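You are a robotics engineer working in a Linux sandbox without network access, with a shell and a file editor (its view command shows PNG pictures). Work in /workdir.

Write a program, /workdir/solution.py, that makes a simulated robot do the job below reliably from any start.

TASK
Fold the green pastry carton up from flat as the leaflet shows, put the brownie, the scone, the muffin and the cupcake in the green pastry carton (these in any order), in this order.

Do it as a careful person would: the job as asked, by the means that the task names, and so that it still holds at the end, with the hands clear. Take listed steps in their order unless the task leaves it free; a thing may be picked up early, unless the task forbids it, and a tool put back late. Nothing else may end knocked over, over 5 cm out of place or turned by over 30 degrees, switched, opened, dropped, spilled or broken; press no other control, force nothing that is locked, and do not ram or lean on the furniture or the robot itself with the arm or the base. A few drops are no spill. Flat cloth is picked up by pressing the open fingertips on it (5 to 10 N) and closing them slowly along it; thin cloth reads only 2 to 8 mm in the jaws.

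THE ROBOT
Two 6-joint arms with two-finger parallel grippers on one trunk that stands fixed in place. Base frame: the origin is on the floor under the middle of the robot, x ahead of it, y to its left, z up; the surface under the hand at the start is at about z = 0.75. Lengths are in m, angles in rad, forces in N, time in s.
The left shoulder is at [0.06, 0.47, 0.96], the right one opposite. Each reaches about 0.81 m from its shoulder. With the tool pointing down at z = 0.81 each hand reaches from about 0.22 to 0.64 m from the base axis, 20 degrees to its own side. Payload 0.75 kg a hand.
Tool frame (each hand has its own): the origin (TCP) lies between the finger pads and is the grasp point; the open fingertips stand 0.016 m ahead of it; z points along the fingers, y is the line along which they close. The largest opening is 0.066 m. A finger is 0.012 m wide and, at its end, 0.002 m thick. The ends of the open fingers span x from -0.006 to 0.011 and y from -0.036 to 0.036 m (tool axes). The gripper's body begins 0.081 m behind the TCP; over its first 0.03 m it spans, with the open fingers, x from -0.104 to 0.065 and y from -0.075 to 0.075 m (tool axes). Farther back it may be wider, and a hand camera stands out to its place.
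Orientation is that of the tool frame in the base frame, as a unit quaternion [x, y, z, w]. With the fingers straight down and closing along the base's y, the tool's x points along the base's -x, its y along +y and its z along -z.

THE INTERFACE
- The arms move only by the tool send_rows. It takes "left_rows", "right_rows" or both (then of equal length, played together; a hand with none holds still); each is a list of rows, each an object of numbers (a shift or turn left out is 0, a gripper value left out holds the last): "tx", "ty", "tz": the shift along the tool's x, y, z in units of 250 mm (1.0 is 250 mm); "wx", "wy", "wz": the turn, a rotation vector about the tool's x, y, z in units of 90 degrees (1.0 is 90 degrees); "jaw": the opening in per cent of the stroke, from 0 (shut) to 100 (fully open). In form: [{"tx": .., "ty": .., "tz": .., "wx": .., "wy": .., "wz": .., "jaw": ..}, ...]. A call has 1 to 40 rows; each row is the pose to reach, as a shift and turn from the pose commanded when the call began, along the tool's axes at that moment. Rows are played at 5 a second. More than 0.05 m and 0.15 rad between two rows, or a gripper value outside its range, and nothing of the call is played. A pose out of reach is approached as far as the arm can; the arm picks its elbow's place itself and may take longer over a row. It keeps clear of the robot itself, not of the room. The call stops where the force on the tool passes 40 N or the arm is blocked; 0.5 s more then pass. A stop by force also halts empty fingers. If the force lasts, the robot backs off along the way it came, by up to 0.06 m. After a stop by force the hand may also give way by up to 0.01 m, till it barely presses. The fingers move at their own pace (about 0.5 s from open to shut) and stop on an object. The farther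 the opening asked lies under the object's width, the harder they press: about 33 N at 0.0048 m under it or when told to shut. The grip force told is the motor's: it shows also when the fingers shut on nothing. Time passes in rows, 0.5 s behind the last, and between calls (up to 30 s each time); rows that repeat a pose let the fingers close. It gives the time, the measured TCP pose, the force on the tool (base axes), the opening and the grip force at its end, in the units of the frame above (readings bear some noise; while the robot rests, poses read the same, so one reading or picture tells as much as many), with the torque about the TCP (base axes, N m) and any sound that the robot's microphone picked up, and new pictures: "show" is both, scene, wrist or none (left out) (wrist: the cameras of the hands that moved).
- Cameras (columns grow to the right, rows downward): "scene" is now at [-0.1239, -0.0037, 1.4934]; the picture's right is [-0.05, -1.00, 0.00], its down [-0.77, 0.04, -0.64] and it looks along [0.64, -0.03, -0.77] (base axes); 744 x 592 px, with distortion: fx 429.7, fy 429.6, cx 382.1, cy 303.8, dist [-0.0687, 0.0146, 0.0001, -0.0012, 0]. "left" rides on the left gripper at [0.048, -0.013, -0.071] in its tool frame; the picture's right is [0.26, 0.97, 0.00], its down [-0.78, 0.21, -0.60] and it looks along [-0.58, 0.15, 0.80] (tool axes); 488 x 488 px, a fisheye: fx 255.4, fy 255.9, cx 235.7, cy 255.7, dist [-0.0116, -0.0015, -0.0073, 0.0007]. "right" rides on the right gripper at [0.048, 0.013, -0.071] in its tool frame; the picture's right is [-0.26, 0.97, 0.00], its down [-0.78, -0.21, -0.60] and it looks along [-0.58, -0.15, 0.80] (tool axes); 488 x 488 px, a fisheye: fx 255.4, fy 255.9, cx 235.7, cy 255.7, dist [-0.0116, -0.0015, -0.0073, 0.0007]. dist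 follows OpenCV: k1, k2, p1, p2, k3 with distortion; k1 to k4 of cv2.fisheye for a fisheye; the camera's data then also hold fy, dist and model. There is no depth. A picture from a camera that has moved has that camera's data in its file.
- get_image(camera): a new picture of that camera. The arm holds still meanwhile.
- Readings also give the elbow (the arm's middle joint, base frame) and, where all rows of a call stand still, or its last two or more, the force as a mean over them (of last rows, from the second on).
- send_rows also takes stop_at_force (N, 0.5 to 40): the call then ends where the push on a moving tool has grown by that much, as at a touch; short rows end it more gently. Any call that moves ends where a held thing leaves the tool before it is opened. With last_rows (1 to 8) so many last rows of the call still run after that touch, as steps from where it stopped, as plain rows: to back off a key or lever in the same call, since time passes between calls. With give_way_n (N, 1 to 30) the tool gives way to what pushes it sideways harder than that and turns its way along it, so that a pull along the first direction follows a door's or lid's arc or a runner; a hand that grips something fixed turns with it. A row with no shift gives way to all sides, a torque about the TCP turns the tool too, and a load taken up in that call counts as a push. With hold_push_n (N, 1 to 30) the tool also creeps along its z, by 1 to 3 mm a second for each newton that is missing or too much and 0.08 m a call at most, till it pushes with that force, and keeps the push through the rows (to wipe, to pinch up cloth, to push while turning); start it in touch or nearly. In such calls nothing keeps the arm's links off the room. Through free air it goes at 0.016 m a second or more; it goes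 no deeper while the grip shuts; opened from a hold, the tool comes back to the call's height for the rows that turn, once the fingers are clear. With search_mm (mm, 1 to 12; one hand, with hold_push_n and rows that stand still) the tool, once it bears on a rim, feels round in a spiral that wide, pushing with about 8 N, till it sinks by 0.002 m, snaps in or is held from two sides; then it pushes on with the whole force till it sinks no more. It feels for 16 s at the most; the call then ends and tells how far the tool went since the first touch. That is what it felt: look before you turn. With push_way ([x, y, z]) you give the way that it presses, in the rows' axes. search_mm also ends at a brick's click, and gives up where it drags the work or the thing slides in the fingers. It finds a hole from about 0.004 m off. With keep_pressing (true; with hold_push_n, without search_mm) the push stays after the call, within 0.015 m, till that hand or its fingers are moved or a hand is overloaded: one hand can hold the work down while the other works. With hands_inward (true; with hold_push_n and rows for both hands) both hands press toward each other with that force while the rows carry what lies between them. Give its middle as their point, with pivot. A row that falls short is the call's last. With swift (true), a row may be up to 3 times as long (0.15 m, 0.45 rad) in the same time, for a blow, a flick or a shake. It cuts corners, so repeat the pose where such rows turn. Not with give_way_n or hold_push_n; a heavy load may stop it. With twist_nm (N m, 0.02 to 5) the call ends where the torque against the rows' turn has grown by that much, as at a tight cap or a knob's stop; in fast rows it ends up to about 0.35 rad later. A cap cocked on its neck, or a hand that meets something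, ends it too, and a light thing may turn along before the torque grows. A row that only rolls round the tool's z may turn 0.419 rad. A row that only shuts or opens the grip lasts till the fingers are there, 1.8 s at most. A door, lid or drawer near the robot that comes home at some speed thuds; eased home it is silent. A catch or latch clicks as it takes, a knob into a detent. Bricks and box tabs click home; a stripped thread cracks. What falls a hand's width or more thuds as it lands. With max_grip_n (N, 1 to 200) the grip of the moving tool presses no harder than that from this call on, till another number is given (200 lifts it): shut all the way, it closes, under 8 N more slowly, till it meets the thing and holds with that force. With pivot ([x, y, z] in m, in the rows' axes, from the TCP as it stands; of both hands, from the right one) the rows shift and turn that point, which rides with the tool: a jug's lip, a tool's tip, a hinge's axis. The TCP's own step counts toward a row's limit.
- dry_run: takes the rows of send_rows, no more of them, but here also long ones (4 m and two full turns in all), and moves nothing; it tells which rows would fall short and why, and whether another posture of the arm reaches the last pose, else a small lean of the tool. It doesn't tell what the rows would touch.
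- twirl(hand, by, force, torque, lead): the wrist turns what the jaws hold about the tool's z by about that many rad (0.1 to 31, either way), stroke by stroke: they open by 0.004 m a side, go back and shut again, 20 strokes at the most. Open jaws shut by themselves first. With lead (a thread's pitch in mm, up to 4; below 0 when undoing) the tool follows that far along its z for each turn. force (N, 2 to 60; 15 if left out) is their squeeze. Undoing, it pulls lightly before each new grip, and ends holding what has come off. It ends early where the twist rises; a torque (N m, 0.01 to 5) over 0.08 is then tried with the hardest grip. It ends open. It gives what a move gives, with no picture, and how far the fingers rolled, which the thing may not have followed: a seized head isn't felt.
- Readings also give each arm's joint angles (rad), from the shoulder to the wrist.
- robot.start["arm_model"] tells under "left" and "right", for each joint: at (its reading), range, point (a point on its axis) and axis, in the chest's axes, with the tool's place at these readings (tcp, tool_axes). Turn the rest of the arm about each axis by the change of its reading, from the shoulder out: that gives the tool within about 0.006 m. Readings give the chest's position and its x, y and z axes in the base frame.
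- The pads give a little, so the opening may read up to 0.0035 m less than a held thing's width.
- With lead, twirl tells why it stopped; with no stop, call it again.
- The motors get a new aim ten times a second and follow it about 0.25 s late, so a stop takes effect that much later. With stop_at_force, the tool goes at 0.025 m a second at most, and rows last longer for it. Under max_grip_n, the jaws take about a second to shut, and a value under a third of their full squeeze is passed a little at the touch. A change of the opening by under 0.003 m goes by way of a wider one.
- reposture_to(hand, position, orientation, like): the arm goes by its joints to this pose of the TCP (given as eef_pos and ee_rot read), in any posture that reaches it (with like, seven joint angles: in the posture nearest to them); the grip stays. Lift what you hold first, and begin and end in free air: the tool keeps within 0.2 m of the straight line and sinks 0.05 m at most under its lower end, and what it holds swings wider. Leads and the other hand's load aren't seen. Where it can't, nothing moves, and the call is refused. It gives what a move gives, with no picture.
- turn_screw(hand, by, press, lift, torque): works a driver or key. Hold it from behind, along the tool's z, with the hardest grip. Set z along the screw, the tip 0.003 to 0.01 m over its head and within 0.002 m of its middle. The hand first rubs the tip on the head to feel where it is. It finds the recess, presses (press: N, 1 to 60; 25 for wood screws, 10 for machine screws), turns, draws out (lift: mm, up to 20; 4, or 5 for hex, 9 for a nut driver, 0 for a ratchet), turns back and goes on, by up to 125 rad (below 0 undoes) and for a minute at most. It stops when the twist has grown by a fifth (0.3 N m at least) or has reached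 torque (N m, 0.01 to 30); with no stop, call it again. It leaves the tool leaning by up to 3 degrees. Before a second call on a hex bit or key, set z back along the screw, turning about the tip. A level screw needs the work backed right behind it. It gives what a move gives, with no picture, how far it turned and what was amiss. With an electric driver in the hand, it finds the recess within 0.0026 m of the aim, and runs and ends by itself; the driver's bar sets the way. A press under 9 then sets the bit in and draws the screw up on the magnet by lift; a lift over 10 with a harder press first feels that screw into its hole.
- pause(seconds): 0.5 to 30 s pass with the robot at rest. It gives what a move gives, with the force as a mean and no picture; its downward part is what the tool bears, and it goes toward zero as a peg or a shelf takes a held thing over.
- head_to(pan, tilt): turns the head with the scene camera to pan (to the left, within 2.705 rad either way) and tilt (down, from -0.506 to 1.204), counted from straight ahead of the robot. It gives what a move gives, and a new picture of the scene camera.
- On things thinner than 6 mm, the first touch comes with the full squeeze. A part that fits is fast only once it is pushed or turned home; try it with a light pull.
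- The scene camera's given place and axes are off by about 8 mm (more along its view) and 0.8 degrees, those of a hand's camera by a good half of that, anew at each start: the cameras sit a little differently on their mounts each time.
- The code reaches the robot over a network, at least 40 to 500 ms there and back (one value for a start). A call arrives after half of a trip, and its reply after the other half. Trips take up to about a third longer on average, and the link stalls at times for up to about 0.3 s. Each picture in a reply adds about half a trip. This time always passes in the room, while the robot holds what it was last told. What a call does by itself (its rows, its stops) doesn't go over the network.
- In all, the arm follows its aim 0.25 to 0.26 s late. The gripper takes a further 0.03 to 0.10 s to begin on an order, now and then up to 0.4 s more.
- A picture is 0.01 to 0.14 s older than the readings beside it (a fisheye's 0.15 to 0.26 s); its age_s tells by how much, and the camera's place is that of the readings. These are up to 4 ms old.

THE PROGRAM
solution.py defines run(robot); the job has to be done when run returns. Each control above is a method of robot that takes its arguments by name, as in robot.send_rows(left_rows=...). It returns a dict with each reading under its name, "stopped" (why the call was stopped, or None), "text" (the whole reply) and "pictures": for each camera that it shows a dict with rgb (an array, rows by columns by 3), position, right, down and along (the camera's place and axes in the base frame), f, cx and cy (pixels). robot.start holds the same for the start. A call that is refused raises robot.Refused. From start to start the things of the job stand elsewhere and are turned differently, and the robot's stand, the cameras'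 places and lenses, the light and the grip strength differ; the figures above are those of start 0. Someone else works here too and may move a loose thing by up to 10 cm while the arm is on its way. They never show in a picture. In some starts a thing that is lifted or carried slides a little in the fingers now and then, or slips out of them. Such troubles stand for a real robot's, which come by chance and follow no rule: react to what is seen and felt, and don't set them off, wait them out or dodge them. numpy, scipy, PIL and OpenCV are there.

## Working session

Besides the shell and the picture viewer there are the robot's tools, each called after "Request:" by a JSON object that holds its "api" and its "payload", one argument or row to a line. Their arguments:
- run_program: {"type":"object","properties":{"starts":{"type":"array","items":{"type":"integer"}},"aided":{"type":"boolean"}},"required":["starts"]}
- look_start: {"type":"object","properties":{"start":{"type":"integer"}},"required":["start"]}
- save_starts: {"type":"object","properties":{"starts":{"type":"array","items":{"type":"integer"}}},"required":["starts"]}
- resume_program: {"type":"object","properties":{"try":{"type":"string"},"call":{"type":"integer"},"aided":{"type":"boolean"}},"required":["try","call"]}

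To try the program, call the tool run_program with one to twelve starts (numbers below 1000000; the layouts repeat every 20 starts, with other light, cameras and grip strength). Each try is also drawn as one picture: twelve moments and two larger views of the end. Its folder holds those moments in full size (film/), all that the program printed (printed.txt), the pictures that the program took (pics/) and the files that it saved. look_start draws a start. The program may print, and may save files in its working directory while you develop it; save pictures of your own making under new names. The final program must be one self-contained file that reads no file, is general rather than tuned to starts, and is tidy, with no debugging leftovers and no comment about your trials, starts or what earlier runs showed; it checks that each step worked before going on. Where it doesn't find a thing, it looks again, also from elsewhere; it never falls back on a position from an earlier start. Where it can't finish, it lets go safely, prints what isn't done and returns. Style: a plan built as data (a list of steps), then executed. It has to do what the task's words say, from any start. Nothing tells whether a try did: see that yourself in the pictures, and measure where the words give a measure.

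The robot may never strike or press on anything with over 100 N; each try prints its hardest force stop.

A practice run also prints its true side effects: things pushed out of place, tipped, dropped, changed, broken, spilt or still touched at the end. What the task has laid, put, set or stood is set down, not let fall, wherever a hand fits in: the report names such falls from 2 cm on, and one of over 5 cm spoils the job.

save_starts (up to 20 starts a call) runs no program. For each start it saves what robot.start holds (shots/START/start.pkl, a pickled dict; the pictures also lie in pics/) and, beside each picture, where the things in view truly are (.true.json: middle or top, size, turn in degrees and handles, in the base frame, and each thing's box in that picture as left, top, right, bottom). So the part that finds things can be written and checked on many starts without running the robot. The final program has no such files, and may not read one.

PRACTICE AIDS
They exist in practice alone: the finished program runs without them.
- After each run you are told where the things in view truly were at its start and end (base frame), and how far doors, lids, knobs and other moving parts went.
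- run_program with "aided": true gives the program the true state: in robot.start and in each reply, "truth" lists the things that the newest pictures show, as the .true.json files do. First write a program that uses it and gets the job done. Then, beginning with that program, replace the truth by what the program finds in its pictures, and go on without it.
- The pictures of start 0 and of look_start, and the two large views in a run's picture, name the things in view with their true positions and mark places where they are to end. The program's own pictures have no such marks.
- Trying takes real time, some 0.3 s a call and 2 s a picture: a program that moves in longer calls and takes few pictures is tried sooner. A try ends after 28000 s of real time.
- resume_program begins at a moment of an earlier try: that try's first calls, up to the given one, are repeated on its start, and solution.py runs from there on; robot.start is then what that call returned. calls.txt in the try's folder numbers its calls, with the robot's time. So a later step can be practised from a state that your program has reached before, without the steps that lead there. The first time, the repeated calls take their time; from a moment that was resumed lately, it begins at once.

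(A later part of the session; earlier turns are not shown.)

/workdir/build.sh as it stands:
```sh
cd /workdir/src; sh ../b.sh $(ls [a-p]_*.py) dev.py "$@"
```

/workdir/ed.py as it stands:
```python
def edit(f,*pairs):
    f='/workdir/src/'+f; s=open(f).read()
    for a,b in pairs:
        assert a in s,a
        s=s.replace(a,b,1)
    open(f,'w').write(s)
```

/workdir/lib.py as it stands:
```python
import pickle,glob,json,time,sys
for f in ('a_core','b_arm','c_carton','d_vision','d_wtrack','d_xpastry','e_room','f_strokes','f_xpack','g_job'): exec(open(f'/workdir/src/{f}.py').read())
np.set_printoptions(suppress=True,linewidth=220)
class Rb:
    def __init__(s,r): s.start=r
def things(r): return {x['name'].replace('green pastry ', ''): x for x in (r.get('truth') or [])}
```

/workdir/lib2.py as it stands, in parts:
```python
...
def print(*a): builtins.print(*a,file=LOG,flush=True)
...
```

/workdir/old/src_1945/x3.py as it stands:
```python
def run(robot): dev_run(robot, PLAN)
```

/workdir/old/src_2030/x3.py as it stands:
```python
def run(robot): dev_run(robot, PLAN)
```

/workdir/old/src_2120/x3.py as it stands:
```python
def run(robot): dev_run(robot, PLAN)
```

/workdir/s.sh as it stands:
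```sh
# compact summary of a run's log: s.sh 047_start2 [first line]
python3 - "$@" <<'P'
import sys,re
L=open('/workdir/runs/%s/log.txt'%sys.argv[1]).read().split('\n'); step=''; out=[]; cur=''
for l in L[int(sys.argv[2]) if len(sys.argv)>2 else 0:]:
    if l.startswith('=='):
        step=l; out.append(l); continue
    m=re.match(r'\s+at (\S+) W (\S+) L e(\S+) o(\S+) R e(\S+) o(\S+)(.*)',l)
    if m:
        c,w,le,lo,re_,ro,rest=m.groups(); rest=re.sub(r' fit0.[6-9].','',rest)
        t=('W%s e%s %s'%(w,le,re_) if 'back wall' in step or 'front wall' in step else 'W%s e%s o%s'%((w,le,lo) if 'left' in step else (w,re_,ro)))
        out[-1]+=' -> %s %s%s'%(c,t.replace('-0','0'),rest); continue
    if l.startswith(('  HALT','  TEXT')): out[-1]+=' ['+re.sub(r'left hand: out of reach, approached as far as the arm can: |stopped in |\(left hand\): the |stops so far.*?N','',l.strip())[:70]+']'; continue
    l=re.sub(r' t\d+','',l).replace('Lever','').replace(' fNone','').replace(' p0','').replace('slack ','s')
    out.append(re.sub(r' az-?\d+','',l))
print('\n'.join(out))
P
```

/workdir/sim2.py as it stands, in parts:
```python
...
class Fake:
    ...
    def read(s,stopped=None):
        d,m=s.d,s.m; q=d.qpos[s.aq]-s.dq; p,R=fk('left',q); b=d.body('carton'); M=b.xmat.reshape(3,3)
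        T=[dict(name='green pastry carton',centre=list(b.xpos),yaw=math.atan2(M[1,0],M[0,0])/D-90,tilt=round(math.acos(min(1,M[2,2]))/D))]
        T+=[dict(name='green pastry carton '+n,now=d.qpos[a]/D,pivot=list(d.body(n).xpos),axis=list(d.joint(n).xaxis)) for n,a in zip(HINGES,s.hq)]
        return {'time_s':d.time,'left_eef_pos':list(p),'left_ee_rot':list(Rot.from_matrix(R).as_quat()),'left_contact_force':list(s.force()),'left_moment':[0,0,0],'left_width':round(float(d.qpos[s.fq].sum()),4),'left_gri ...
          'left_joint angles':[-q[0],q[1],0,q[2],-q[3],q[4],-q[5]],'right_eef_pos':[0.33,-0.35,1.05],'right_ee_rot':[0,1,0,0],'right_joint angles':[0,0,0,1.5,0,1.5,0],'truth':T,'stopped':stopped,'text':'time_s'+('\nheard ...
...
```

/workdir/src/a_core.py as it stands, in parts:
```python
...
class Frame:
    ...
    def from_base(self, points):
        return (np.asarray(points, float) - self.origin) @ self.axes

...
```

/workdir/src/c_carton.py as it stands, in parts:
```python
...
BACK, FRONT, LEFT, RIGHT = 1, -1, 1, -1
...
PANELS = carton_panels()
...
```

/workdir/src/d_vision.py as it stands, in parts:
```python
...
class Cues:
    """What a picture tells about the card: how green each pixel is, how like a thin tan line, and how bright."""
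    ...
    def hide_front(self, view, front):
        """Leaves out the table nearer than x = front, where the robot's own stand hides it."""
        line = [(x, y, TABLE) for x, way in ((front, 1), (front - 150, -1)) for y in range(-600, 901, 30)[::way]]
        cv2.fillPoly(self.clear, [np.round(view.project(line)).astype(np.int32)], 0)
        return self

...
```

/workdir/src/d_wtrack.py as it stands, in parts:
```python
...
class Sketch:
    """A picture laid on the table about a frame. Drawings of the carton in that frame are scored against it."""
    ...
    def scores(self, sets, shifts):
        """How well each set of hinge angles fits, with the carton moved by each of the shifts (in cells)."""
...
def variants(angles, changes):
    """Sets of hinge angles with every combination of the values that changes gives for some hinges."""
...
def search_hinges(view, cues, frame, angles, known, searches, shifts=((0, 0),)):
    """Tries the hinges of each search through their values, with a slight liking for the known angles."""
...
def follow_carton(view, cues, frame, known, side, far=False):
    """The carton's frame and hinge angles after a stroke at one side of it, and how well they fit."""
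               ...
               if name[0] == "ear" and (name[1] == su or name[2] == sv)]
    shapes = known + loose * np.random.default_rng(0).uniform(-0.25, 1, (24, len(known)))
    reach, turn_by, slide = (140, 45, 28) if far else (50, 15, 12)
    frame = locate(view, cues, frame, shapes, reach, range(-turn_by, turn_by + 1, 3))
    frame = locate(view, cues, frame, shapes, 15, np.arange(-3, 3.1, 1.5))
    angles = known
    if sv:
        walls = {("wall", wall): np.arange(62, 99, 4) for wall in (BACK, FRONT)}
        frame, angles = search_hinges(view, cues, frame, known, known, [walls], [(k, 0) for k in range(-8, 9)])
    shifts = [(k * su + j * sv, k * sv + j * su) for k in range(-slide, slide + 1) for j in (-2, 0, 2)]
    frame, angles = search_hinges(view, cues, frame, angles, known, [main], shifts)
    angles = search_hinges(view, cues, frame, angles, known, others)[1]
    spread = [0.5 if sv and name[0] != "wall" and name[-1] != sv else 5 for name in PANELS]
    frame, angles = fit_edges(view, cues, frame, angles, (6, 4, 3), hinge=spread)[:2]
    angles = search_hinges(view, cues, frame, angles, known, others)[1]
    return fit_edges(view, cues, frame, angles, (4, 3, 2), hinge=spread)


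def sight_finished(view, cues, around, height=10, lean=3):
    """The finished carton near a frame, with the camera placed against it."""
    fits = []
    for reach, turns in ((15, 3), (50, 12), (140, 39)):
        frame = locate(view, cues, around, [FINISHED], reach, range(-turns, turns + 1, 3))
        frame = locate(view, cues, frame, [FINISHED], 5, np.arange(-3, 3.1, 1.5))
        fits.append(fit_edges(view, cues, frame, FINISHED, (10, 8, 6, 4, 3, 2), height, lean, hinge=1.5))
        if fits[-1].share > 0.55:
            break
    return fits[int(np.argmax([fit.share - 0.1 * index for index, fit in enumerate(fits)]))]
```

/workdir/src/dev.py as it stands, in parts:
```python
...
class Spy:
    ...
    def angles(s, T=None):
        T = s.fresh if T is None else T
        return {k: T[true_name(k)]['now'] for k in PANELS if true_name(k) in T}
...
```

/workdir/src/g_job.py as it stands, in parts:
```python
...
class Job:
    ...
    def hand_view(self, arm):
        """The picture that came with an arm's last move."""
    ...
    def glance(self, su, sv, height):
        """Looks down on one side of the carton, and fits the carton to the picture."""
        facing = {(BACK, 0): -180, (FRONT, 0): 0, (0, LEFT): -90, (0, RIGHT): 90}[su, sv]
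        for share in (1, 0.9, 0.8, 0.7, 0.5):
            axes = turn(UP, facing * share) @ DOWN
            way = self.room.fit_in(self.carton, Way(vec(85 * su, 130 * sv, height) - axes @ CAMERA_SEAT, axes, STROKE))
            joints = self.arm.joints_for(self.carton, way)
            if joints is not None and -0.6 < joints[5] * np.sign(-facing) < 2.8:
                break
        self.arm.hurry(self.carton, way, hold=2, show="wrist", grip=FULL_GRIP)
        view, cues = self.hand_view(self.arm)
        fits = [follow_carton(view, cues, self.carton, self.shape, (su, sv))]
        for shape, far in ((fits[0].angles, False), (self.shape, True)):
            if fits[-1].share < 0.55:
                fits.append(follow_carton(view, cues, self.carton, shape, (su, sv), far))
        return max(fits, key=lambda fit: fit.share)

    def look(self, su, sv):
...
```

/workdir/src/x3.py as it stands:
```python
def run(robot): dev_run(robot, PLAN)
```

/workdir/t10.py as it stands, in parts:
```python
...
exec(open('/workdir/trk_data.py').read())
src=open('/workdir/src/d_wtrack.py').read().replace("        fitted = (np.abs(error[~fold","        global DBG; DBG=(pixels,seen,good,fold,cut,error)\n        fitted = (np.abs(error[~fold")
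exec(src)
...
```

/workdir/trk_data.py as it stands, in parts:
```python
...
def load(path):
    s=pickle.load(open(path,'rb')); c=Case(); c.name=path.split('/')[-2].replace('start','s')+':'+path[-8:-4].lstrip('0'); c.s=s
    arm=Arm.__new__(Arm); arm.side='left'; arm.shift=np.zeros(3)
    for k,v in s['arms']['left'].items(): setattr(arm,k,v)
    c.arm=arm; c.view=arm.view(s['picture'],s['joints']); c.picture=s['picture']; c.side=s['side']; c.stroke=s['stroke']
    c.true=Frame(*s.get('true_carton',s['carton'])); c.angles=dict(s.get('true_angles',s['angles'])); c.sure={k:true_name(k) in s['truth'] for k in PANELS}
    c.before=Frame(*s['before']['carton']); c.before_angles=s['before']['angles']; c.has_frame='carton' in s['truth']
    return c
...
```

```bash
cd /workdir; sh build.sh x3.py; cat > t21.py <<'E'
import sys
exec(open('/workdir/trk_data.py').read())
from multiprocessing import Pool
cv2.setNumThreads(1)
def one(path):
    c=load(path)
    if c.stroke!='EarSweep' or not c.side[1]: return
    ears=[k for k in PANELS if k[0]=='ear' and k[2]==c.side[1] and c.angles[k]>60 and c.before_angles[k]<40]
    if not ears and 'start38' not in path: return
    near=c.s['room'][3] if len(c.s['room'])>3 else -6; cues=Cues(c.picture,'left').hide_front(c.view,186+near)
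    out=[]
    for prior in (0,1):
        known=dict(c.before_angles)
        if prior:
            for k in ears: known[k]=78; known['wall',k[1]]=74
        known=np.array([known[k] for k in PANELS])
        fits=[follow_carton(c.view,cues,c.before,known,c.side)]
        if fits[0].share<0.55: fits.append(follow_carton(c.view,cues,c.before,fits[0].angles,c.side))
        out.append(' '.join('%.2f(%s)'%(f.share,'%.0f,%.0f'%tuple(c.true.from_base(f.carton.origin)[:2])) for f in fits))
    return c.name+' '+' | '.join(out)
if __name__=='__main__':
    paths=sorted(p for pat in sys.argv[1].split(',') for p in glob.glob('/workdir/runs/%s/look_*.pkl'%pat))
    with Pool(2) as p:
        for r in p.imap(one,paths,4):
            if r: print(r)
E
OMP_NUM_THREADS=1 python3 t21.py '062*,063*'
```

```text
062_s22:253 0.77(1,-1) | 0.77(0,-1)
062_s22:263 0.72(0,-2) | 0.72(0,-2)
062_s22:274 0.73(1,1) | 0.73(1,1)
062_s22:284 0.74(0,0) | 0.74(0,0)
062_s23:177 0.78(-0,-0) | 0.78(-0,-0)
062_s23:188 0.78(-0,-1) | 0.78(-0,-1)
062_s23:200 0.79(1,0) | 0.79(1,0)
062_s23:211 0.85(0,0) | 0.85(0,1)
062_s30:168 0.77(-0,-0) | 0.77(-0,-0)
062_s30:174 0.73(-0,-0) | 0.73(-0,-0)
062_s30:181 0.77(0,-0) | 0.77(0,-0)
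062_s30:187 0.77(-0,-1) | 0.77(-0,-1)
062_s34:161 0.77(-0,-0) | 0.77(-0,-1)
062_s34:167 0.76(-0,-1) | 0.75(-0,-1)
062_s34:181 0.74(1,0) | 0.74(1,0)
062_s34:189 0.75(1,-0) | 0.75(1,-0)
063_s21:166 0.72(-0,-0) | 0.72(-0,-0)
063_s21:172 0.76(-0,-0) | 0.76(-0,-0)
063_s21:186 0.73(2,-0) | 0.73(2,-0)
063_s21:192 0.74(2,0) | 0.74(2,0)
063_s27:150 0.75(-0,-0) | 0.76(-0,-0)
063_s27:156 0.76(0,-1) | 0.76(0,-1)
063_s27:163 0.73(0,1) | 0.73(0,1)
063_s27:169 0.72(-0,1) | 0.72(0,1)
063_s38:164 0.32(15,5) 0.28(15,5) | 0.79(-1,-0)
063_s38:165 0.34(14,4) 0.33(14,4) | 0.77(-0,-0)
063_s38:168 0.31(13,4) 0.32(13,4) | 0.75(-1,-0)
063_s38:169 0.29(14,4) 0.31(14,4) | 0.77(-1,-0)
```

```bash
cd /workdir; python3 - <<'E'
from ed import edit
edit('d_wtrack.py',
('''        frame, angles = search_hinges(view, cues, frame, known, known, [walls], [(k, 0) for k in range(-8, 9)])
''','''        frame, angles = search_hinges(view, cues, frame, known, known, [walls], [(k, 0) for k in range(-slide, slide + 1)])
'''))
edit('g_job.py',
('''        fits = [follow_carton(view, cues, self.carton, self.shape, (su, sv))]
        for shape, far in ((fits[0].angles, False), (self.shape, True)):
            if fits[-1].share < 0.55:
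                fits.append(follow_carton(view, cues, self.carton, shape, (su, sv), far))
        return max(fits, key=lambda fit: fit.share)
''','''        fit = follow_carton(view, cues, self.carton, self.shape, (su, sv))
        if fit.share < 0.55:
            others = [follow_carton(view, cues, self.carton, shape, (su, sv), True) for shape in (self.shape, fit.angles)]
            fit = max([fit] + others, key=lambda one: one.share)
        return fit
'''))
E
sh build.sh x3.py; sed -i 's/fits.append(follow_carton(c.view,cues,c.before,fits\[0\].angles,c.side))/fits+=[follow_carton(c.view,cues,c.before,s,c.side,True) for s in (known,fits[0].angles)]/' t21.py; OMP_NUM_THREADS=1 python3 t21.py '063_start38'
```

```text
063_s38:164 0.32(15,5) 0.32(15,5) 0.28(15,5) | 0.79(-1,-0)
063_s38:165 0.34(14,4) 0.34(14,4) 0.33(14,4) | 0.77(-0,-0)
063_s38:168 0.31(13,4) 0.31(13,4) 0.32(13,4) | 0.75(-1,-0)
063_s38:169 0.29(14,4) 0.29(14,4) 0.31(14,4) | 0.77(-1,-0)
```

```bash
cd /workdir; cat > t22.py <<'E'
exec(open('/workdir/trk_data.py').read())
c=load('/workdir/runs/063_start38/look_0164.pkl')
cues=Cues(c.picture,'left').hide_front(c.view,186+c.s['room'][3])
_s=search_hinges; _l=locate; _f=fit_edges
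def rel(f): return '%.1f,%.1f,%.1f'%(*c.true.from_base(f.origin)[:2],f.yaw-c.true.yaw)
def search_hinges(*a,**k): r=_s(*a,**k); print('search',rel(r[0]),r[1].round()); return r
def locate(*a,**k): r=_l(*a,**k); print('locate',rel(r)); return r
def fit_edges(*a,**k): r=_f(*a,**k); print('edges',rel(r[0]),r[1].round(),r[3]); return r
print(list(PANELS)); print('true',np.array([c.angles[k] for k in PANELS]).round(), rel(c.before))
known=np.array([c.before_angles[k] for k in PANELS])
f=follow_carton(c.view,cues,c.before,known,c.side)
f=follow_carton(c.view,cues,c.before,f.angles,c.side,True)
sk=Sketch(c.view,cues,c.true,1.6); print(sk.scores(np.array([[c.angles[k] for k in PANELS]]),[(0,0)]))
sk=Sketch(c.view,cues,f.carton,1.6); print(sk.scores(np.array([f.angles]),[(0,0)]))
E
OMP_NUM_THREADS=1 python3 t22.py
```

```text
[('wall', 1), ('ear', 1, 1), ('ear', 1, -1), ('wall', -1), ('ear', -1, 1), ('ear', -1, -1), ('outer', 1), ('top', 1), ('inner', 1), ('outer', -1), ('top', -1), ('inner', -1)]
true [ 68.  78.  -8.  84. -11. -13.   1.   0.   0.   0.  -2.  -0.] -4.8,1.7,-0.9
locate 10.2,3.1,5.1
locate 10.2,3.1,5.1
search 16.6,3.6,5.1 [ 94.  -5. -11.  74. -11. -13.   3.  -1.  -0.   2.  -2.  -0.]
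search 16.6,3.6,5.1 [ 94.  -5. -11.  74. -11. -13.   0.   0.   0.   2.  -2.  -0.]
search 16.6,3.6,5.1 [ 95.  84. -11.  72.  -9. -13.   0.   0.   0.   2.  -2.  -0.]
edges 15.7,4.2,5.7 [ 94.  86. -11.  74.  -8. -13.  -0.  -1.  -2.   2.  -2.  -0.] 0.26063829787234044
search 15.7,4.2,5.7 [ 94.  86. -11.  75.  -6. -13.  -0.  -1.  -2.   2.  -2.  -0.]
edges 15.4,4.7,5.8 [ 93.  86. -11.  75.  -7. -13.  -0.  -2.  -3.   2.  -2.  -0.] 0.3190348525469169
locate 17.7,3.7,5.1
locate 15.2,3.5,5.1
search 15.2,3.5,5.1 [ 93.  86. -11.  75.  -7. -13.  -0.  -2.  -3.   2.  -2.  -0.]
search 15.2,3.5,5.1 [ 93.  86. -11.  75.  -7. -13.  -0.  -2.  -3.   2.  -2.  -0.]
search 15.2,3.5,5.1 [ 92.  84. -11.  75.  -9. -13.   2.  -2.  -3.   2.  -2.  -0.]
edges 15.5,4.5,5.8 [ 93.  86. -11.  74.  -8. -13.   2.  -4.  -4.   2.  -2.  -0.] 0.26525198938992045
search 15.5,4.5,5.8 [ 93.  86. -11.  78.  -8. -13.   0.  -4.  -4.   2.  -2.  -0.]
edges 15.0,4.9,5.9 [ 93.  86. -11.  77.  -8. -13.   1.  -5.  -6.   2.  -2.  -0.] 0.28418230563002683
[[21018.738]]
[[19186.957]]
```

```bash
cd /workdir; python3 - <<'E'
from ed import edit
edit('d_wtrack.py',
('''        frame, angles = search_hinges(view, cues, frame, known, known, [walls], [(k, 0) for k in range(-slide, slide + 1)])
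''','''        frame, angles = search_hinges(view, cues, frame, known, known, [walls], [(k, 0) for k in range(-8, 9)])
'''),
('''def sight_finished(''','''def sight_folding(view, cues, frame, known, side):
    """Follows the carton. Where that fits badly, searches farther off, and with the long walls leaning otherwise."""
    fits = [follow_carton(view, cues, frame, known, side)]
    leanings = variants(fits[0].angles, {("wall", wall): (70, 86) for wall in (BACK, FRONT)})
    for shape in [known, *leanings] if side[1] else [known]:
        if fits[-1].share < 0.55:
            fits.append(follow_carton(view, cues, frame, shape, side, far=True))
    return max(fits, key=lambda fit: fit.share)


def sight_finished('''))
edit('g_job.py',
('''        view, cues = self.hand_view(self.arm)
        fit = follow_carton(view, cues, self.carton, self.shape, (su, sv))
        if fit.share < 0.55:
            others = [follow_carton(view, cues, self.carton, shape, (su, sv), True) for shape in (self.shape, fit.angles)]
            fit = max([fit] + others, key=lambda one: one.share)
        return fit
''','''        return sight_folding(*self.hand_view(self.arm), self.carton, self.shape, (su, sv))
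'''))
E
sh build.sh x3.py; python3 - <<'E'
import re
s=open('/workdir/t21.py').read()
s=s.replace("fits=[follow_carton(c.view,cues,c.before,known,c.side)]","fits=[sight_folding(c.view,cues,c.before,known,c.side)]").replace("if fits[0].share<0.55","if 0")
open('/workdir/t21.py','w').write(s)
E
OMP_NUM_THREADS=1 python3 t21.py '063_start38'; cat src/x3.py
```

```text
063_s38:164 0.78(-1,-0) | 0.79(-1,-0)
063_s38:165 0.77(-0,-0) | 0.77(-0,-0)
063_s38:168 0.75(-1,-0) | 0.75(-1,-0)
063_s38:169 0.77(-1,0) | 0.77(-1,-0)
def run(robot): dev_run(robot, PLAN)
```

Request:
{"api": "run_program", "payload": {
  "starts": [31,38,29,33],
  "aided": true
}}

```text
start 31: the program ran to its end; ended at 316 s after 101 calls; force stops 3, the hardest at 40 N; side effects: none; picture: runs/064_start31/film.png
truly, at the start (base frame, m): green pastry carton middle [0.314, 0.277, 0.751], turned -113.0 degrees; brownie middle [0.38, -0.107, 0.767], turned -92.0 degrees; green pastry carton inside top [0.318, 0.275, 0.752], turned -113.0 degrees; scone middle [0.29, -0.103, 0.77], turned -82.0 degrees; muffin middle [0.294, -0.013, 0.776], turned -77.0 degrees; cupcake middle [0.384, -0.017, 0.78], turned -87.0 degrees; steel platter middle [0.337, -0.06, 0.755], turned -92.0 degrees; ink pad middle [0.499, -0.055, 0.757], turned -90.0 degrees; green pastry carton right back ear middle [0.34, 0.13, 0.751], turned to 0.0 degrees (shut 90.0, open 0.0); green pastry carton right inner wall middle [0.249, 0.122, 0.751], turned to 0.0 degrees (shut 90.0, open 0.0); order card middle [0.5, 0.1, 0.75], turned -88.0 degrees; green pastry carton right wall top middle [0.258, 0.143, 0.751], turned to 0.0 degrees (shut 90.0, open 0.0); marker pen middle [0.53, -0.17, 0.759],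 turned -2.0 degrees; green pastry carton left outer wall middle [0.361, 0.389, 0.751], turned to 0.0 degrees (shut 90.0, open 0.0); green pastry carton back wall middle [0.39, 0.245, 0.751], turned to 0.0 degrees (shut 90.0, open 0.0); green pastry carton front wall middle [0.238, 0.308, 0.751], turned to 0.0 degrees (shut 90.0, open 0.0)
truly, at the end (base frame, m): green pastry carton middle [0.295, 0.275, 0.751], turned -101.0 degrees; brownie middle [0.38, -0.107, 0.767], turned -92.0 degrees; green pastry carton inside top [0.299, 0.275, 0.752], turned -101.0 degrees; scone middle [0.29, -0.103, 0.77], turned -82.0 degrees; muffin middle [0.294, -0.013, 0.776], turned -77.0 degrees; cupcake middle [0.384, -0.017, 0.78], turned -87.0 degrees; green pastry carton back wall middle [0.375, 0.26, 0.751], turned to 0.5 degrees (shut 90.0, open 0.0); green pastry carton right back ear middle [0.352, 0.145, 0.769], turned to 43.0 degrees (shut 90.0, open 0.0); green pastry carton front wall middle [0.214, 0.291, 0.751], turned to 0.4 degrees (shut 90.0, open 0.0); green pastry carton right outer wall middle [0.272, 0.156, 0.751], turned to 0.1 degrees (shut 90.0, open 0.0); green pastry carton left outer wall middle [0.318, 0.395, 0.751], turned to 0.3 degrees (shut 90.0, open 0.0); green pastry carton left back ear middle [0.397, 0.383, 0.751], turned to 0.4 degrees (shut 90.0, open 0.0); green pastry carton right wall top middle [0.267, 0.133, 0.751], turned to -0.0 degrees (shut 90.0, open 0.0); green pastry carton left wall top middle [0.322, 0.418, 0.751], turned to -0.0 degrees (shut 90.0, open 0.0); green pastry carton right front ear middle [0.192, 0.168, 0.751], turned to 0.2 degrees (shut 90.0, open 0.0); green pastry carton right inner wall middle [0.263,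 0.11, 0.751], turned to -0.0 degrees (shut 90.0, open 0.0)
truly, parts that move: green pastry carton right back ear turns from 90 (shut) to 0 (open) degrees: 0 at the start, 0 to 86.2 on the way, 43 at the end; green pastry carton right inner wall turns from 90 (shut) to 0 (open) degrees: 0 at the start, 0 to 0 on the way, -0 at the end; green pastry carton right wall top turns from 90 (shut) to 0 (open) degrees: 0 at the start, 0 to 0 on the way, -0 at the end; green pastry carton left outer wall turns from 90 (shut) to 0 (open) degrees: 0 at the start, 0 to 0.4 on the way, 0.3 at the end; green pastry carton back wall turns from 90 (shut) to 0 (open) degrees: 0 at the start, 0 to 0.5 on the way, 0.5 at the end; green pastry carton front wall turns from 90 (shut) to 0 (open) degrees: 0 at the start, 0 to 0.4 on the way, 0.4 at the end; green pastry carton left wall top turns from 90 (shut) to 0 (open) degrees: 0 at the start, 0 to 0 on the way, -0 at the end; green pastry carton left back ear turns from 90 (shut) to 0 (open) degrees: 0 at the start, 0 to 0.4 on the way, 0.4 at the end

start 38: the program ran to its end; ended at 1253 s after 531 calls; force stops 2, the hardest at 43 N; side effects: none; picture: runs/064_start38/film.png
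truly, at the start (base frame, m): green pastry carton middle [0.44, 0.194, 0.751], turned -98.0 degrees; brownie middle [0.457, -0.173, 0.767], turned -91.0 degrees; green pastry carton inside top [0.444, 0.194, 0.752], turned -98.0 degrees; scone middle [0.367, -0.171, 0.77], turned -81.0 degrees; muffin middle [0.369, -0.081, 0.776], turned -76.0 degrees; cupcake middle [0.459, -0.083, 0.78], turned -86.0 degrees; green pastry carton front wall middle [0.359, 0.206, 0.751], turned to 0.0 degrees (shut 90.0, open 0.0); steel platter middle [0.413, -0.127, 0.755], turned -91.0 degrees; green pastry carton right front ear middle [0.342, 0.082, 0.751], turned to 0.0 degrees (shut 90.0, open 0.0); green pastry carton left front ear middle [0.378, 0.329, 0.751], turned to 0.0 degrees (shut 90.0, open 0.0); green pastry carton right outer wall middle [0.422, 0.074, 0.751], turned to 0.0 degrees (shut 90.0, open 0.0); green pastry carton left outer wall middle [0.457, 0.315, 0.751], turned to 0.0 degrees (shut 90.0, open 0.0); green pastry carton back wall middle [0.521, 0.183, 0.751], turned to 0.0 degrees (shut 90.0, open 0.0); green pastry carton right wall top middle [0.419, 0.05, 0.751], turned to 0.0 degrees (shut 90.0, open 0.0); green pastry carton left wall top middle [0.461, 0.338, 0.751], turned to 0.0 degrees (shut 90.0, open 0.0); green pastry carton right inner wall middle [0.416, 0.028, 0.751], turned to 0.0 degrees (shut 90.0, open 0.0)
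truly, at the end (base frame, m): green pastry carton middle [0.352, 0.089, 0.751], turned -91.0 degrees; brownie middle [0.33, 0.048, 0.765], turned 179.0 degrees; green pastry carton inside top [0.356, 0.089, 0.752], turned -91.0 degrees; scone middle [0.381, 0.046, 0.768], turned -119.0 degrees; muffin middle [0.329, 0.133, 0.774], turned -26.0 degrees; cupcake middle [0.384, 0.132, 0.778], turned -35.0 degrees; pastry carton leaflet middle [0.439, 0.673, 0.883], turned -89.0 degrees; open cake box middle [0.624, 0.46, 0.784], turned -87.0 degrees; green pastry carton left wall top middle [0.353, 0.187, 0.793], turned to 87.3 degrees (shut 90.0, open 0.0); green pastry carton left outer wall middle [0.353, 0.19, 0.772], turned to 89.4 degrees (shut 90.0, open 0.0); green pastry carton left front ear middle [0.318, 0.188, 0.771], turned to 89.5 degrees (shut 90.0, open 0.0); green pastry carton left inner wall middle [0.353, 0.185, 0.773], turned to 92.8 degrees (shut 90.0, open 0.0)
truly, parts that move: green pastry carton front wall turns from 90 (shut) to 0 (open) degrees: 0 at the start, 0 to 153 on the way, 88.5 at the end; green pastry carton right front ear turns from 90 (shut) to 0 (open) degrees: 0 at the start, -33 to 143.2 on the way, 89.5 at the end; green pastry carton left front ear turns from 90 (shut) to 0 (open) degrees: 0 at the start, -33.1 to 149.8 on the way, 89.5 at the end; green pastry carton right outer wall turns from 90 (shut) to 0 (open) degrees: 0 at the start, -0.2 to 116.1 on the way, 89.3 at the end; green pastry carton left outer wall turns from 90 (shut) to 0 (open) degrees: 0 at the start, -6.5 to 115 on the way, 89.4 at the end; green pastry carton back wall turns from 90 (shut) to 0 (open) degrees: 0 at the start, 0 to 150.9 on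 the way, 84.8 at the end; green pastry carton right wall top turns from 90 (shut) to 0 (open) degrees: 0 at the start, 0 to 89.2 on the way, 85.4 at the end; green pastry carton left wall top turns from 90 (shut) to 0 (open) degrees: 0 at the start, -0.7 to 115.1 on the way, 87.3 at the end

start 29: the program ran to its end; ended at 1485 s after 578 calls; force stops 0; side effects: none; picture: runs/064_start29/film.png
truly, at the start (base frame, m): green pastry carton middle [0.332, 0.152, 0.751], turned -111.0 degrees; brownie middle [0.373, -0.294, 0.767], turned -99.0 degrees; green pastry carton inside top [0.336, 0.15, 0.752], turned -111.0 degrees; scone middle [0.284, -0.28, 0.77], turned -89.0 degrees; muffin middle [0.298, -0.191, 0.776], turned -84.0 degrees; cupcake middle [0.387, -0.205, 0.78], turned -94.0 degrees; steel platter middle [0.336, -0.242, 0.755], turned -99.0 degrees; green pastry carton right outer wall middle [0.288, 0.038, 0.751], turned to 0.0 degrees (shut 90.0, open 0.0); green pastry carton right back ear middle [0.362, 0.006, 0.751], turned to 0.0 degrees (shut 90.0, open 0.0); green pastry carton back wall middle [0.409, 0.122, 0.751], turned to 0.0 degrees (shut 90.0, open 0.0); green pastry carton right wall top middle [0.28, 0.016, 0.751], turned to 0.0 degrees (shut 90.0, open 0.0); green pastry carton right inner wall middle [0.271, -0.005, 0.751], turned to 0.0 degrees (shut 90.0, open 0.0); green pastry carton right front ear middle [0.212, 0.065, 0.751], turned to 0.0 degrees (shut 90.0, open 0.0); green pastry carton front wall middle [0.256, 0.181, 0.751], turned to 0.0 degrees (shut 90.0, open 0.0); open cake box middle [0.528, 0.105, 0.784], turned -94.0 degrees; ink pad middle [0.499, -0.205, 0.757], turned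 -90.0 degrees
truly, at the end (base frame, m): green pastry carton middle [0.29, -0.02, 0.751], turned -91.0 degrees; brownie middle [0.266, 0.021, 0.765], turned 179.0 degrees; green pastry carton inside top [0.294, -0.02, 0.752], turned -91.0 degrees; scone middle [0.32, 0.02, 0.768], turned -140.0 degrees; muffin middle [0.32, -0.066, 0.774], turned -124.0 degrees; cupcake middle [0.266, -0.062, 0.778], turned -145.0 degrees; pastry carton leaflet middle [0.319, 0.576, 0.883], turned -89.0 degrees; sponge middle [0.53, -0.42, 0.766]; open cake box middle [0.527, 0.36, 0.784], turned -86.0 degrees; steel platter middle [0.336, -0.242, 0.755], turned -99.0 degrees; marker pen middle [0.53, -0.32, 0.759], turned -2.0 degrees; top green box blank tuck flap middle [0.549, 0.66, 0.758], turned to -0.0 degrees (shut 90.0, open 0.0); left open cake box left dust flap middle [0.645, 0.447, 0.804], turned to 61.6 degrees (shut 89.0, open 0.0); top green box blank left dust flap middle [0.622, 0.573, 0.758], turned to 0.0 degrees (shut 90.0, open 0.0); left open cake box lid middle [0.641, 0.368, 0.787], turned to -120.0 degrees (shut 90.0, open -25.0); top green box blank lid middle [0.619, 0.662, 0.758], turned to 0.0 degrees (shut 90.0, open 0.0)
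truly, parts that move: green pastry carton right outer wall turns from 90 (shut) to 0 (open) degrees: 0 at the start, -13.1 to 117.4 on the way, 89.4 at the end; green pastry carton right back ear turns from 90 (shut) to 0 (open) degrees: 0 at the start, -35.8 to 156.8 on the way, 89.5 at the end; green pastry carton back wall turns from 90 (shut) to 0 (open) degrees: 0 at the start, 0 to 153.8 on the way, 88.6 at the end; green pastry carton right wall top turns from 90 (shut) to 0 (open) degrees: 0 at the start, -0.3 to 109 on the way, 87.8 at the end; green pastry carton right inner wall turns from 90 (shut) to 0 (open) degrees: 0 at the start, -0.4 to 110.2 on the way, 92.6 at the end; green pastry carton right front ear turns from 90 (shut) to 0 (open) degrees: 0 at the start, -40 to 157.4 on the way, 89.5 at the end; green pastry carton front wall turns from 90 (shut) to 0 (open) degrees: 0 at the start, 0 to 153.7 on the way, 85.6 at the end; green pastry carton left outer wall turns from 90 (shut) to 0 (open) degrees: 0 at the start, -11.6 to 116.4 on the way, 89.4 at the end

start 33: the program ran to its end; ended at 960 s after 387 calls; force stops 2, the hardest at 48 N; side effects: none; picture: runs/064_start33/film.png
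truly, at the start (base frame, m): green pastry carton middle [0.306, 0.214, 0.751], turned -74.0 degrees; brownie middle [0.38, -0.105, 0.767], turned -9.0 degrees; green pastry carton inside top [0.31, 0.215, 0.752], turned -74.0 degrees; scone middle [0.366, -0.194, 0.77], turned 1.0 degrees; muffin middle [0.277, -0.18, 0.776], turned 6.0 degrees; cupcake middle [0.291, -0.091, 0.78], turned -4.0 degrees; steel platter middle [0.329, -0.143, 0.755], turned -9.0 degrees; green pastry carton right outer wall middle [0.34, 0.096, 0.751], turned to 0.0 degrees (shut 90.0, open 0.0); green pastry carton right wall top middle [0.346, 0.074, 0.751], turned to 0.0 degrees (shut 90.0, open 0.0); green pastry carton right inner wall middle [0.352, 0.052, 0.751], turned to 0.0 degrees (shut 90.0, open 0.0); green pastry carton right front ear middle [0.263, 0.072, 0.751], turned to 0.0 degrees (shut 90.0, open 0.0); green pastry carton right back ear middle [0.418, 0.116, 0.751], turned to 0.0 degrees (shut 90.0, open 0.0); green pastry carton front wall middle [0.227, 0.191, 0.751], turned to 0.0 degrees (shut 90.0, open 0.0); green pastry carton back wall middle [0.385, 0.236, 0.751], turned to 0.0 degrees (shut 90.0, open 0.0); order card middle [0.5, 0.15, 0.75], turned -88.0 degrees; sponge middle [0.53, -0.22, 0.766]
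truly, at the end (base frame, m): green pastry carton middle [0.41, 0.434, 0.751], turned -101.0 degrees; brownie middle [0.38, -0.105, 0.767], turned -9.0 degrees; green pastry carton inside top [0.414, 0.434, 0.752], turned -101.0 degrees; scone middle [0.366, -0.194, 0.77], turned 1.0 degrees; muffin middle [0.277, -0.18, 0.776], turned 6.0 degrees; cupcake middle [0.291, -0.091, 0.78], turned -4.0 degrees; green pastry carton right front ear middle [0.353, 0.339, 0.773], turned to 77.0 degrees (shut 90.0, open 0.0); green pastry carton right back ear middle [0.431, 0.322, 0.777], turned to 73.2 degrees (shut 90.0, open 0.0); green pastry carton right outer wall middle [0.387, 0.315, 0.751], turned to -0.0 degrees (shut 90.0, open 0.0); green pastry carton right inner wall middle [0.379, 0.271, 0.76], turned to 24.8 degrees (shut 90.0, open 0.0); green pastry carton right wall top middle [0.382, 0.292, 0.751], turned to 0.6 degrees (shut 90.0, open 0.0); green pastry carton front wall middle [0.348, 0.446, 0.772], turned to 83.8 degrees (shut 90.0, open 0.0); green pastry carton back wall middle [0.475, 0.422, 0.771], turned to 74.3 degrees (shut 90.0, open 0.0); open cake box middle [0.53, 0.304, 0.784], turned -95.0 degrees; green pastry carton left front ear middle [0.393, 0.546, 0.773], turned to 73.1 degrees (shut 90.0, open 0.0); green pastry carton left back ear middle [0.471, 0.53, 0.777], turned to 73.7 degrees (shut 90.0, open 0.0)
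truly, parts that move: green pastry carton right outer wall turns from 90 (shut) to 0 (open) degrees: 0 at the start, -1.3 to 1.7 on the way, -0 at the end; green pastry carton right wall top turns from 90 (shut) to 0 (open) degrees: 0 at the start, -2.1 to 14.6 on the way, 0.6 at the end; green pastry carton right inner wall turns from 90 (shut) to 0 (open) degrees: 0 at the start, -0.1 to 55.7 on the way, 24.8 at the end; green pastry carton right front ear turns from 90 (shut) to 0 (open) degrees: 0 at the start, -31.1 to 146.8 on the way, 77 at the end; green pastry carton right back ear turns from 90 (shut) to 0 (open) degrees: 0 at the start, -23.4 to 141.6 on the way, 73.2 at the end; green pastry carton front wall turns from 90 (shut) to 0 (open) degrees: 0 at the start, 0 to 154.1 on the way, 83.8 at the end; green pastry carton back wall turns from 90 (shut) to 0 (open) degrees: 0 at the start, 0 to 152.5 on the way, 74.3 at the end; green pastry carton left outer wall turns from 90 (shut) to 0 (open) degrees: 0 at the start, -6.3 to 5.7 on the way, 0.2 at the end
```

```bash
cd /workdir; sh s.sh 064_start31 | cut -c1-200; sh s.sh 064_start33 | cut -c1-170
```

```text
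== find the flat carton #0 t0 real 0
 #13 calibrate left [ 0.  -0.1  0.2  0.3  0.1 -2.9] [ 2.4  5.1 -0.2] at [313.4 278.4 -23.3]
  shares 73 68 63 62 63 60 67 57 67 62
  cal [ 0.  -0.1  0.2  0.3  0.1 -2.9] [ 2.4  5.1 -0.2] carton 313.4 278.4 -23.3 true 314.0 276.6 -22.9 room 443 524 40 -1
== raise the back wall #13 t32 real 41 -> 314,278,-23 W-1/3 e1/1 1/0
 #14 Drag(314,278,0 ) s57 -> 306,279,-22 W-2/1 e1/1 -1/-1
 #18 Drag(306,279,0 ) s55 -> 314,279,-21 W-1/2 e1/1 0/-2
 #22 Drag(314,279,0 ) s57 -> 320,278,-20 W-4/2 e-1/1 0/-2 W+1=0
 #26 (77,-98 gap5 a0 r40 p14) s46 -> 319,278,-20 W-2/2 e-1/0 4/-1
 #33 Drag(319,278,0 ) s59 -> 313,278,-19 W-2/2 e1/1 2/-2
 #37 Drag(313,278,0 ) s57 -> 310,278,-19 W-1/1 e1/1 1/-2
 #41 Drag(310,278,0 ) s56 -> 310,278,-19 W-1/0 e1/1 1/-2
 #45 (77,-98 gap5 a1 r40 p14) s41 -> 317,281,-22 W0/3 e-1/1 19/0
 #52 Drag(297,281,0 ) s57 -> 293,280,-19 W9/0 e-2/1 13/0 W+1=0
 #56 Drag(261,280,0 ) s51 -> 256,282,-14 W13/0 e-2/2 11/0 W+1=0
 #60 Drag(260,282,0 ) s21 -> 256,283,-14 W13/1 e-2/2 11/0 W+1=0
 #64 (77,-98 gap5 a11 r40) s33 -> 259,287,-16 W8/1 e-2/2 22/0 W+1=0 E+1-1=44
 #72 Drag(295,287,0 ) s23 [HALT row 10 force on the tool passed] -> 284,283,-13 W0/1 e1/2 34/0 E+1-1=43
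 #79 Drag(296,283,0 ) s48 [HALT row 9 force on the tool passed i] -> 287,281,-13 W1/1 e1/2 32/0 E+1-1=43
 #86 Drag(295,281,0 ) s50 -> 287,280,-13 W4/-1 e0/2 28/-3 E+1-1=43
 #90 Drag(295,280,0 ) s50 [HALT row 11 force on the tool passed] -> 291,279,-12 W1/2 e1/2 32/-3 E+1-1=43
 #97 Drag(295,279,0 ) s51 -> 294,277,-11 W1/2 e1/1 34/-2 E+1-1=43
FAILED Unfinished('the flap does not stay up')
end #101 real 400

== find the flat carton #0 t0 real 0
 #13 calibrate left [ 0.  -0.1  0.7  2.1 -0.9  1.3] [-2.5 -0.4  2.8] at [308.2 218.2  15.9]
  shares 70 64 57 73 68 59 69 62 69 71
  cal [ 0.  -0.1  0.7  2.1 -0.9  1.3] [-2.5 -0.4  2.8] carton 308.2 218.2 15.9 true 306.4 213.8 15.8 room 442 564 -32 3
== raise the back wall #13 t30 real 42 -> 309,218,16 W-3/2 e1/0 0/-1
 #14 Drag(309,218,0 ) s69 -> 308,219,16 W-2/2 e1/0 1/-1
 #18 Drag(308,219,0 ) s69 -> 308,218,16 W-2/3 e1/0 1/-1
 #22 Drag(308,218,0 ) s69 -> 307,219,16 W-2/3 e1/0 1/-1
 #26 (77,98 gap5 a1 r40 p-14) s53 -> 309,218,17 W-1/2 e17/0 0/-1
 #33 Drag(297,218,0 ) s69 -> 307,220,17 W0/2 e17/0 0/-1
 #37 Drag(295,220,0 ) s67 -> 307,220,17 W0/3 e17/0 0/-1
 #41 Drag(295,220,0 ) s67 -> 306,221,17 W0/3 e17/0 0/-1
 #45 (61,120 gap21 a9 r35) s-0 [HALT row 2 force on the tool passed i] -> 306,220,17 W17/2 e16/0 -1/-1
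 #56 Drag(298,220,0 ) s67 -> 307,220,17 W19/3 e16/0 0/-1
 #60 Drag(299,220,0 ) s67 -> 306,220,17 W19/3 e16/0 0/-1
 #64 Drag(298,220,0 ) s66 -> 306,221,17 W18/3 e16/0 0/-1
 #68 (61,0 gap22 a18 r37) s15 -> 305,221,17 W33/3 e16/0 0/-2
 #76 Drag(305,221,0 ) s66 -> 305,221,17 W33/2 e16/0 0/-2
 #80 Drag(305,221,0 ) s65 -> 305,221,17 W33/3 e16/0 0/-2
 #84 Drag(305,221,0 ) s65 -> 304,221,17 W33/2 e16/0 -1/-2
 #88 (61,0 gap27 a33 r34 f134) s18 -> 293,218,17 W55/2 e16/0 0/0
 #97 Carry(317,218,0 1) s46 -> 310,218,1 W55/2 e17/0 0/0
 #102 (61,0 gap38 a55 r34 f153) s12 -> 306,217,1 W72/0 e-2/0 -1/0
 #111 Carry(326,217,0 1) s45 -> 325,216,-1 W72/0 e-2/0 -1/-1
 #116 (61,0 gap45 a72 r34 f162) s18 -> 318,216,-1 W80/2 e-2/0 -5/-1
 #124 (61,0 gap45 a80 r34 f164) s10 -> 315,215,-1 W85/2 e-3/0 -8/-1
== raise the front wall #133 t374 real 487 -> 313,215,-1 W84/-1 e-1/1 -8/1
 #134 (-77,98 gap5 a1 r40) s3 [TEXT #139 ["left hand out of reach, approached as far as the arm can: ] [HALT out of reach, approached as far as the arm can: row 3 (row 3]
 #143 Carry(350,216,0 1) s45 -> 349,215,0 W85/-2 e-1/15 -8/1
 #148 (-61,121 gap21 a8 r35) s20 -> 349,215,0 W85/21 e0/15 -8/1
 #156 (-61,0 gap23 a21 r37) s21 [HALT row 2 force on the tool passed i] -> 352,215,0 W84/34 e-1/16 -8/1
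 #167 (-61,0 gap27 a34 r34 f135) s19 -> 360,215,-1 W85/63 e-3/11 -8/1
 #176 Carry(332,215,0 -1) s31 -> 335,215,1 W84/63 e-1/12 -8/1
 #181 (-61,0 gap43 a63 r34 f161) s19 -> 343,216,1 W85/80 e1/-9 -8/5 E-1-1=-12
 #190 (-61,0 gap45 a80 r34 f164) s8 -> 351,216,2 W83/84 e2/-11 -8/-13
== fold in the left back ear #198 t520 real 693 -> 351,218,2 W83/84 e-3/-10 o2/-2/-1
 #199 Carry(303,218,0 1) s8 -> 305,218,-0 W84/84 e-3/-11 o2/-2/-1
 #204 EarSweep s30 -> 309,216,0 W72/84 e75/-11 o2/-2/0
== fold in the left front ear #210 t553 real 747
 #210 Carry(357,216,0 1) s41 -> 356,216,1 W84/84 e76/-11 o1/-3/0
 #215 EarSweep s25 -> 354,209,1 W84/75 e76/76 o1/-2/1
== fold in the right back ear #221 t585 real 809 -> 356,209,1 W84/74 e-8/-12 o2/-2/0
 #222 Carry(304,209,0 1) s3 -> 306,208,-0 W84/74 e-8/-12 o2/-2/0
 #227 EarSweep s30 -> 309,213,-0 W68/74 e73/-12 o2/-2/-1
== fold in the right front ear #233 t625 real 878
 #233 Drag(357,213,0 ) s68 -> 361,207,0 W69/74 e73/-12 o2/-2/0
 #237 EarSweep s30 -> 360,210,-1 W70/75 e73/78 o2/-2/-1
== crease the right inner wall #243 t657 real 932
 #243 (0,-148 gap21 a-2 r36) s40 [HALT row 3 held thing left the tool;] -> 360,209,-1 W70/77 e72/78 o2/-2/-1
 #251 (0,-148 gap21 a0 r36) s39 [HALT row 3 held thing left the tool;] -> 361,216,-2 W69/84 e71/78 o2/4/11
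 #260 (0,-148 gap21 a15 r26 f80) s46 -> 361,220,-1 W69/84 e71/78 o0/5/23
 #267 (0,-148 gap21 a28 r26 f80) s51 [HALT row 2 held thing left the tool;] -> 361,234,-2 W69/84 e71/78 o0/0/28
 #276 (0,-148 gap21 a29 r26 f80) s51 [HALT row 2 held thing left the tool;] -> 362,248,-1 W70/84 e71/78 o0/0/29
 #285 (0,-148 gap21 a29 r26 f80) s49 [HALT row 3 held thing left the tool;] -> 363,264,-1 W71/84 e70/78 o-1/1/29
 #294 (0,-148 gap27 a30 r18) s59 -> 372,292,-5 W73/84 e73/77 o-1/2/22
 #304 (0,-148 gap21 a24 r26 f80) s55 [HALT row 3 held thing left the tool;] -> 376,306,-6 W72/84 e71/78 o-1/1/29
 #313 (0,-148 gap21 a30 r26 f80) s58 [HALT row 3 held thing left the tool;] -> 377,320,-6 W72/84 e69/78 o-1/1/30
 #322 (0,-148 gap27 a31 r18) s60 -> 386,349,-8 W73/84 e71/77 o-2/0/29
 #331 (0,-148 gap21 a29 r26 f80) s55 [HALT row 3 held thing left the tool;] -> 387,360,-8 W73/84 e71/78 o-2/0/32
 #340 (0,-148 gap27 a31 r18) s55 -> 393,387,-9 W74/84 e73/77 o-2/0/29
 #350 (0,-148 gap21 a29 r26 f80) s49 [HALT row 2 held thing left the tool;] -> 395,391,-9 W73/84 e69/78 o-2/2/25
 #359 (0,-148 gap21 a26 r26 f80) s46 [HALT row 2 held thing left the tool;] -> 398,400,-9 W73/84 e69/78 o-2/0/32
 #368 (0,-148 gap21 a32 r26 f80) s44 [HALT row 2 held thing left the tool;] -> 402,414,-9 W73/84 e67/78 o-3/3/29
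 #377 (0,-148 gap27 a32 r18) s41 -> 410,440,-11 W74/84 e73/77 o-2/1/29
FAILED Unfinished('the flap does not stay up')
end #387 real 1364
```

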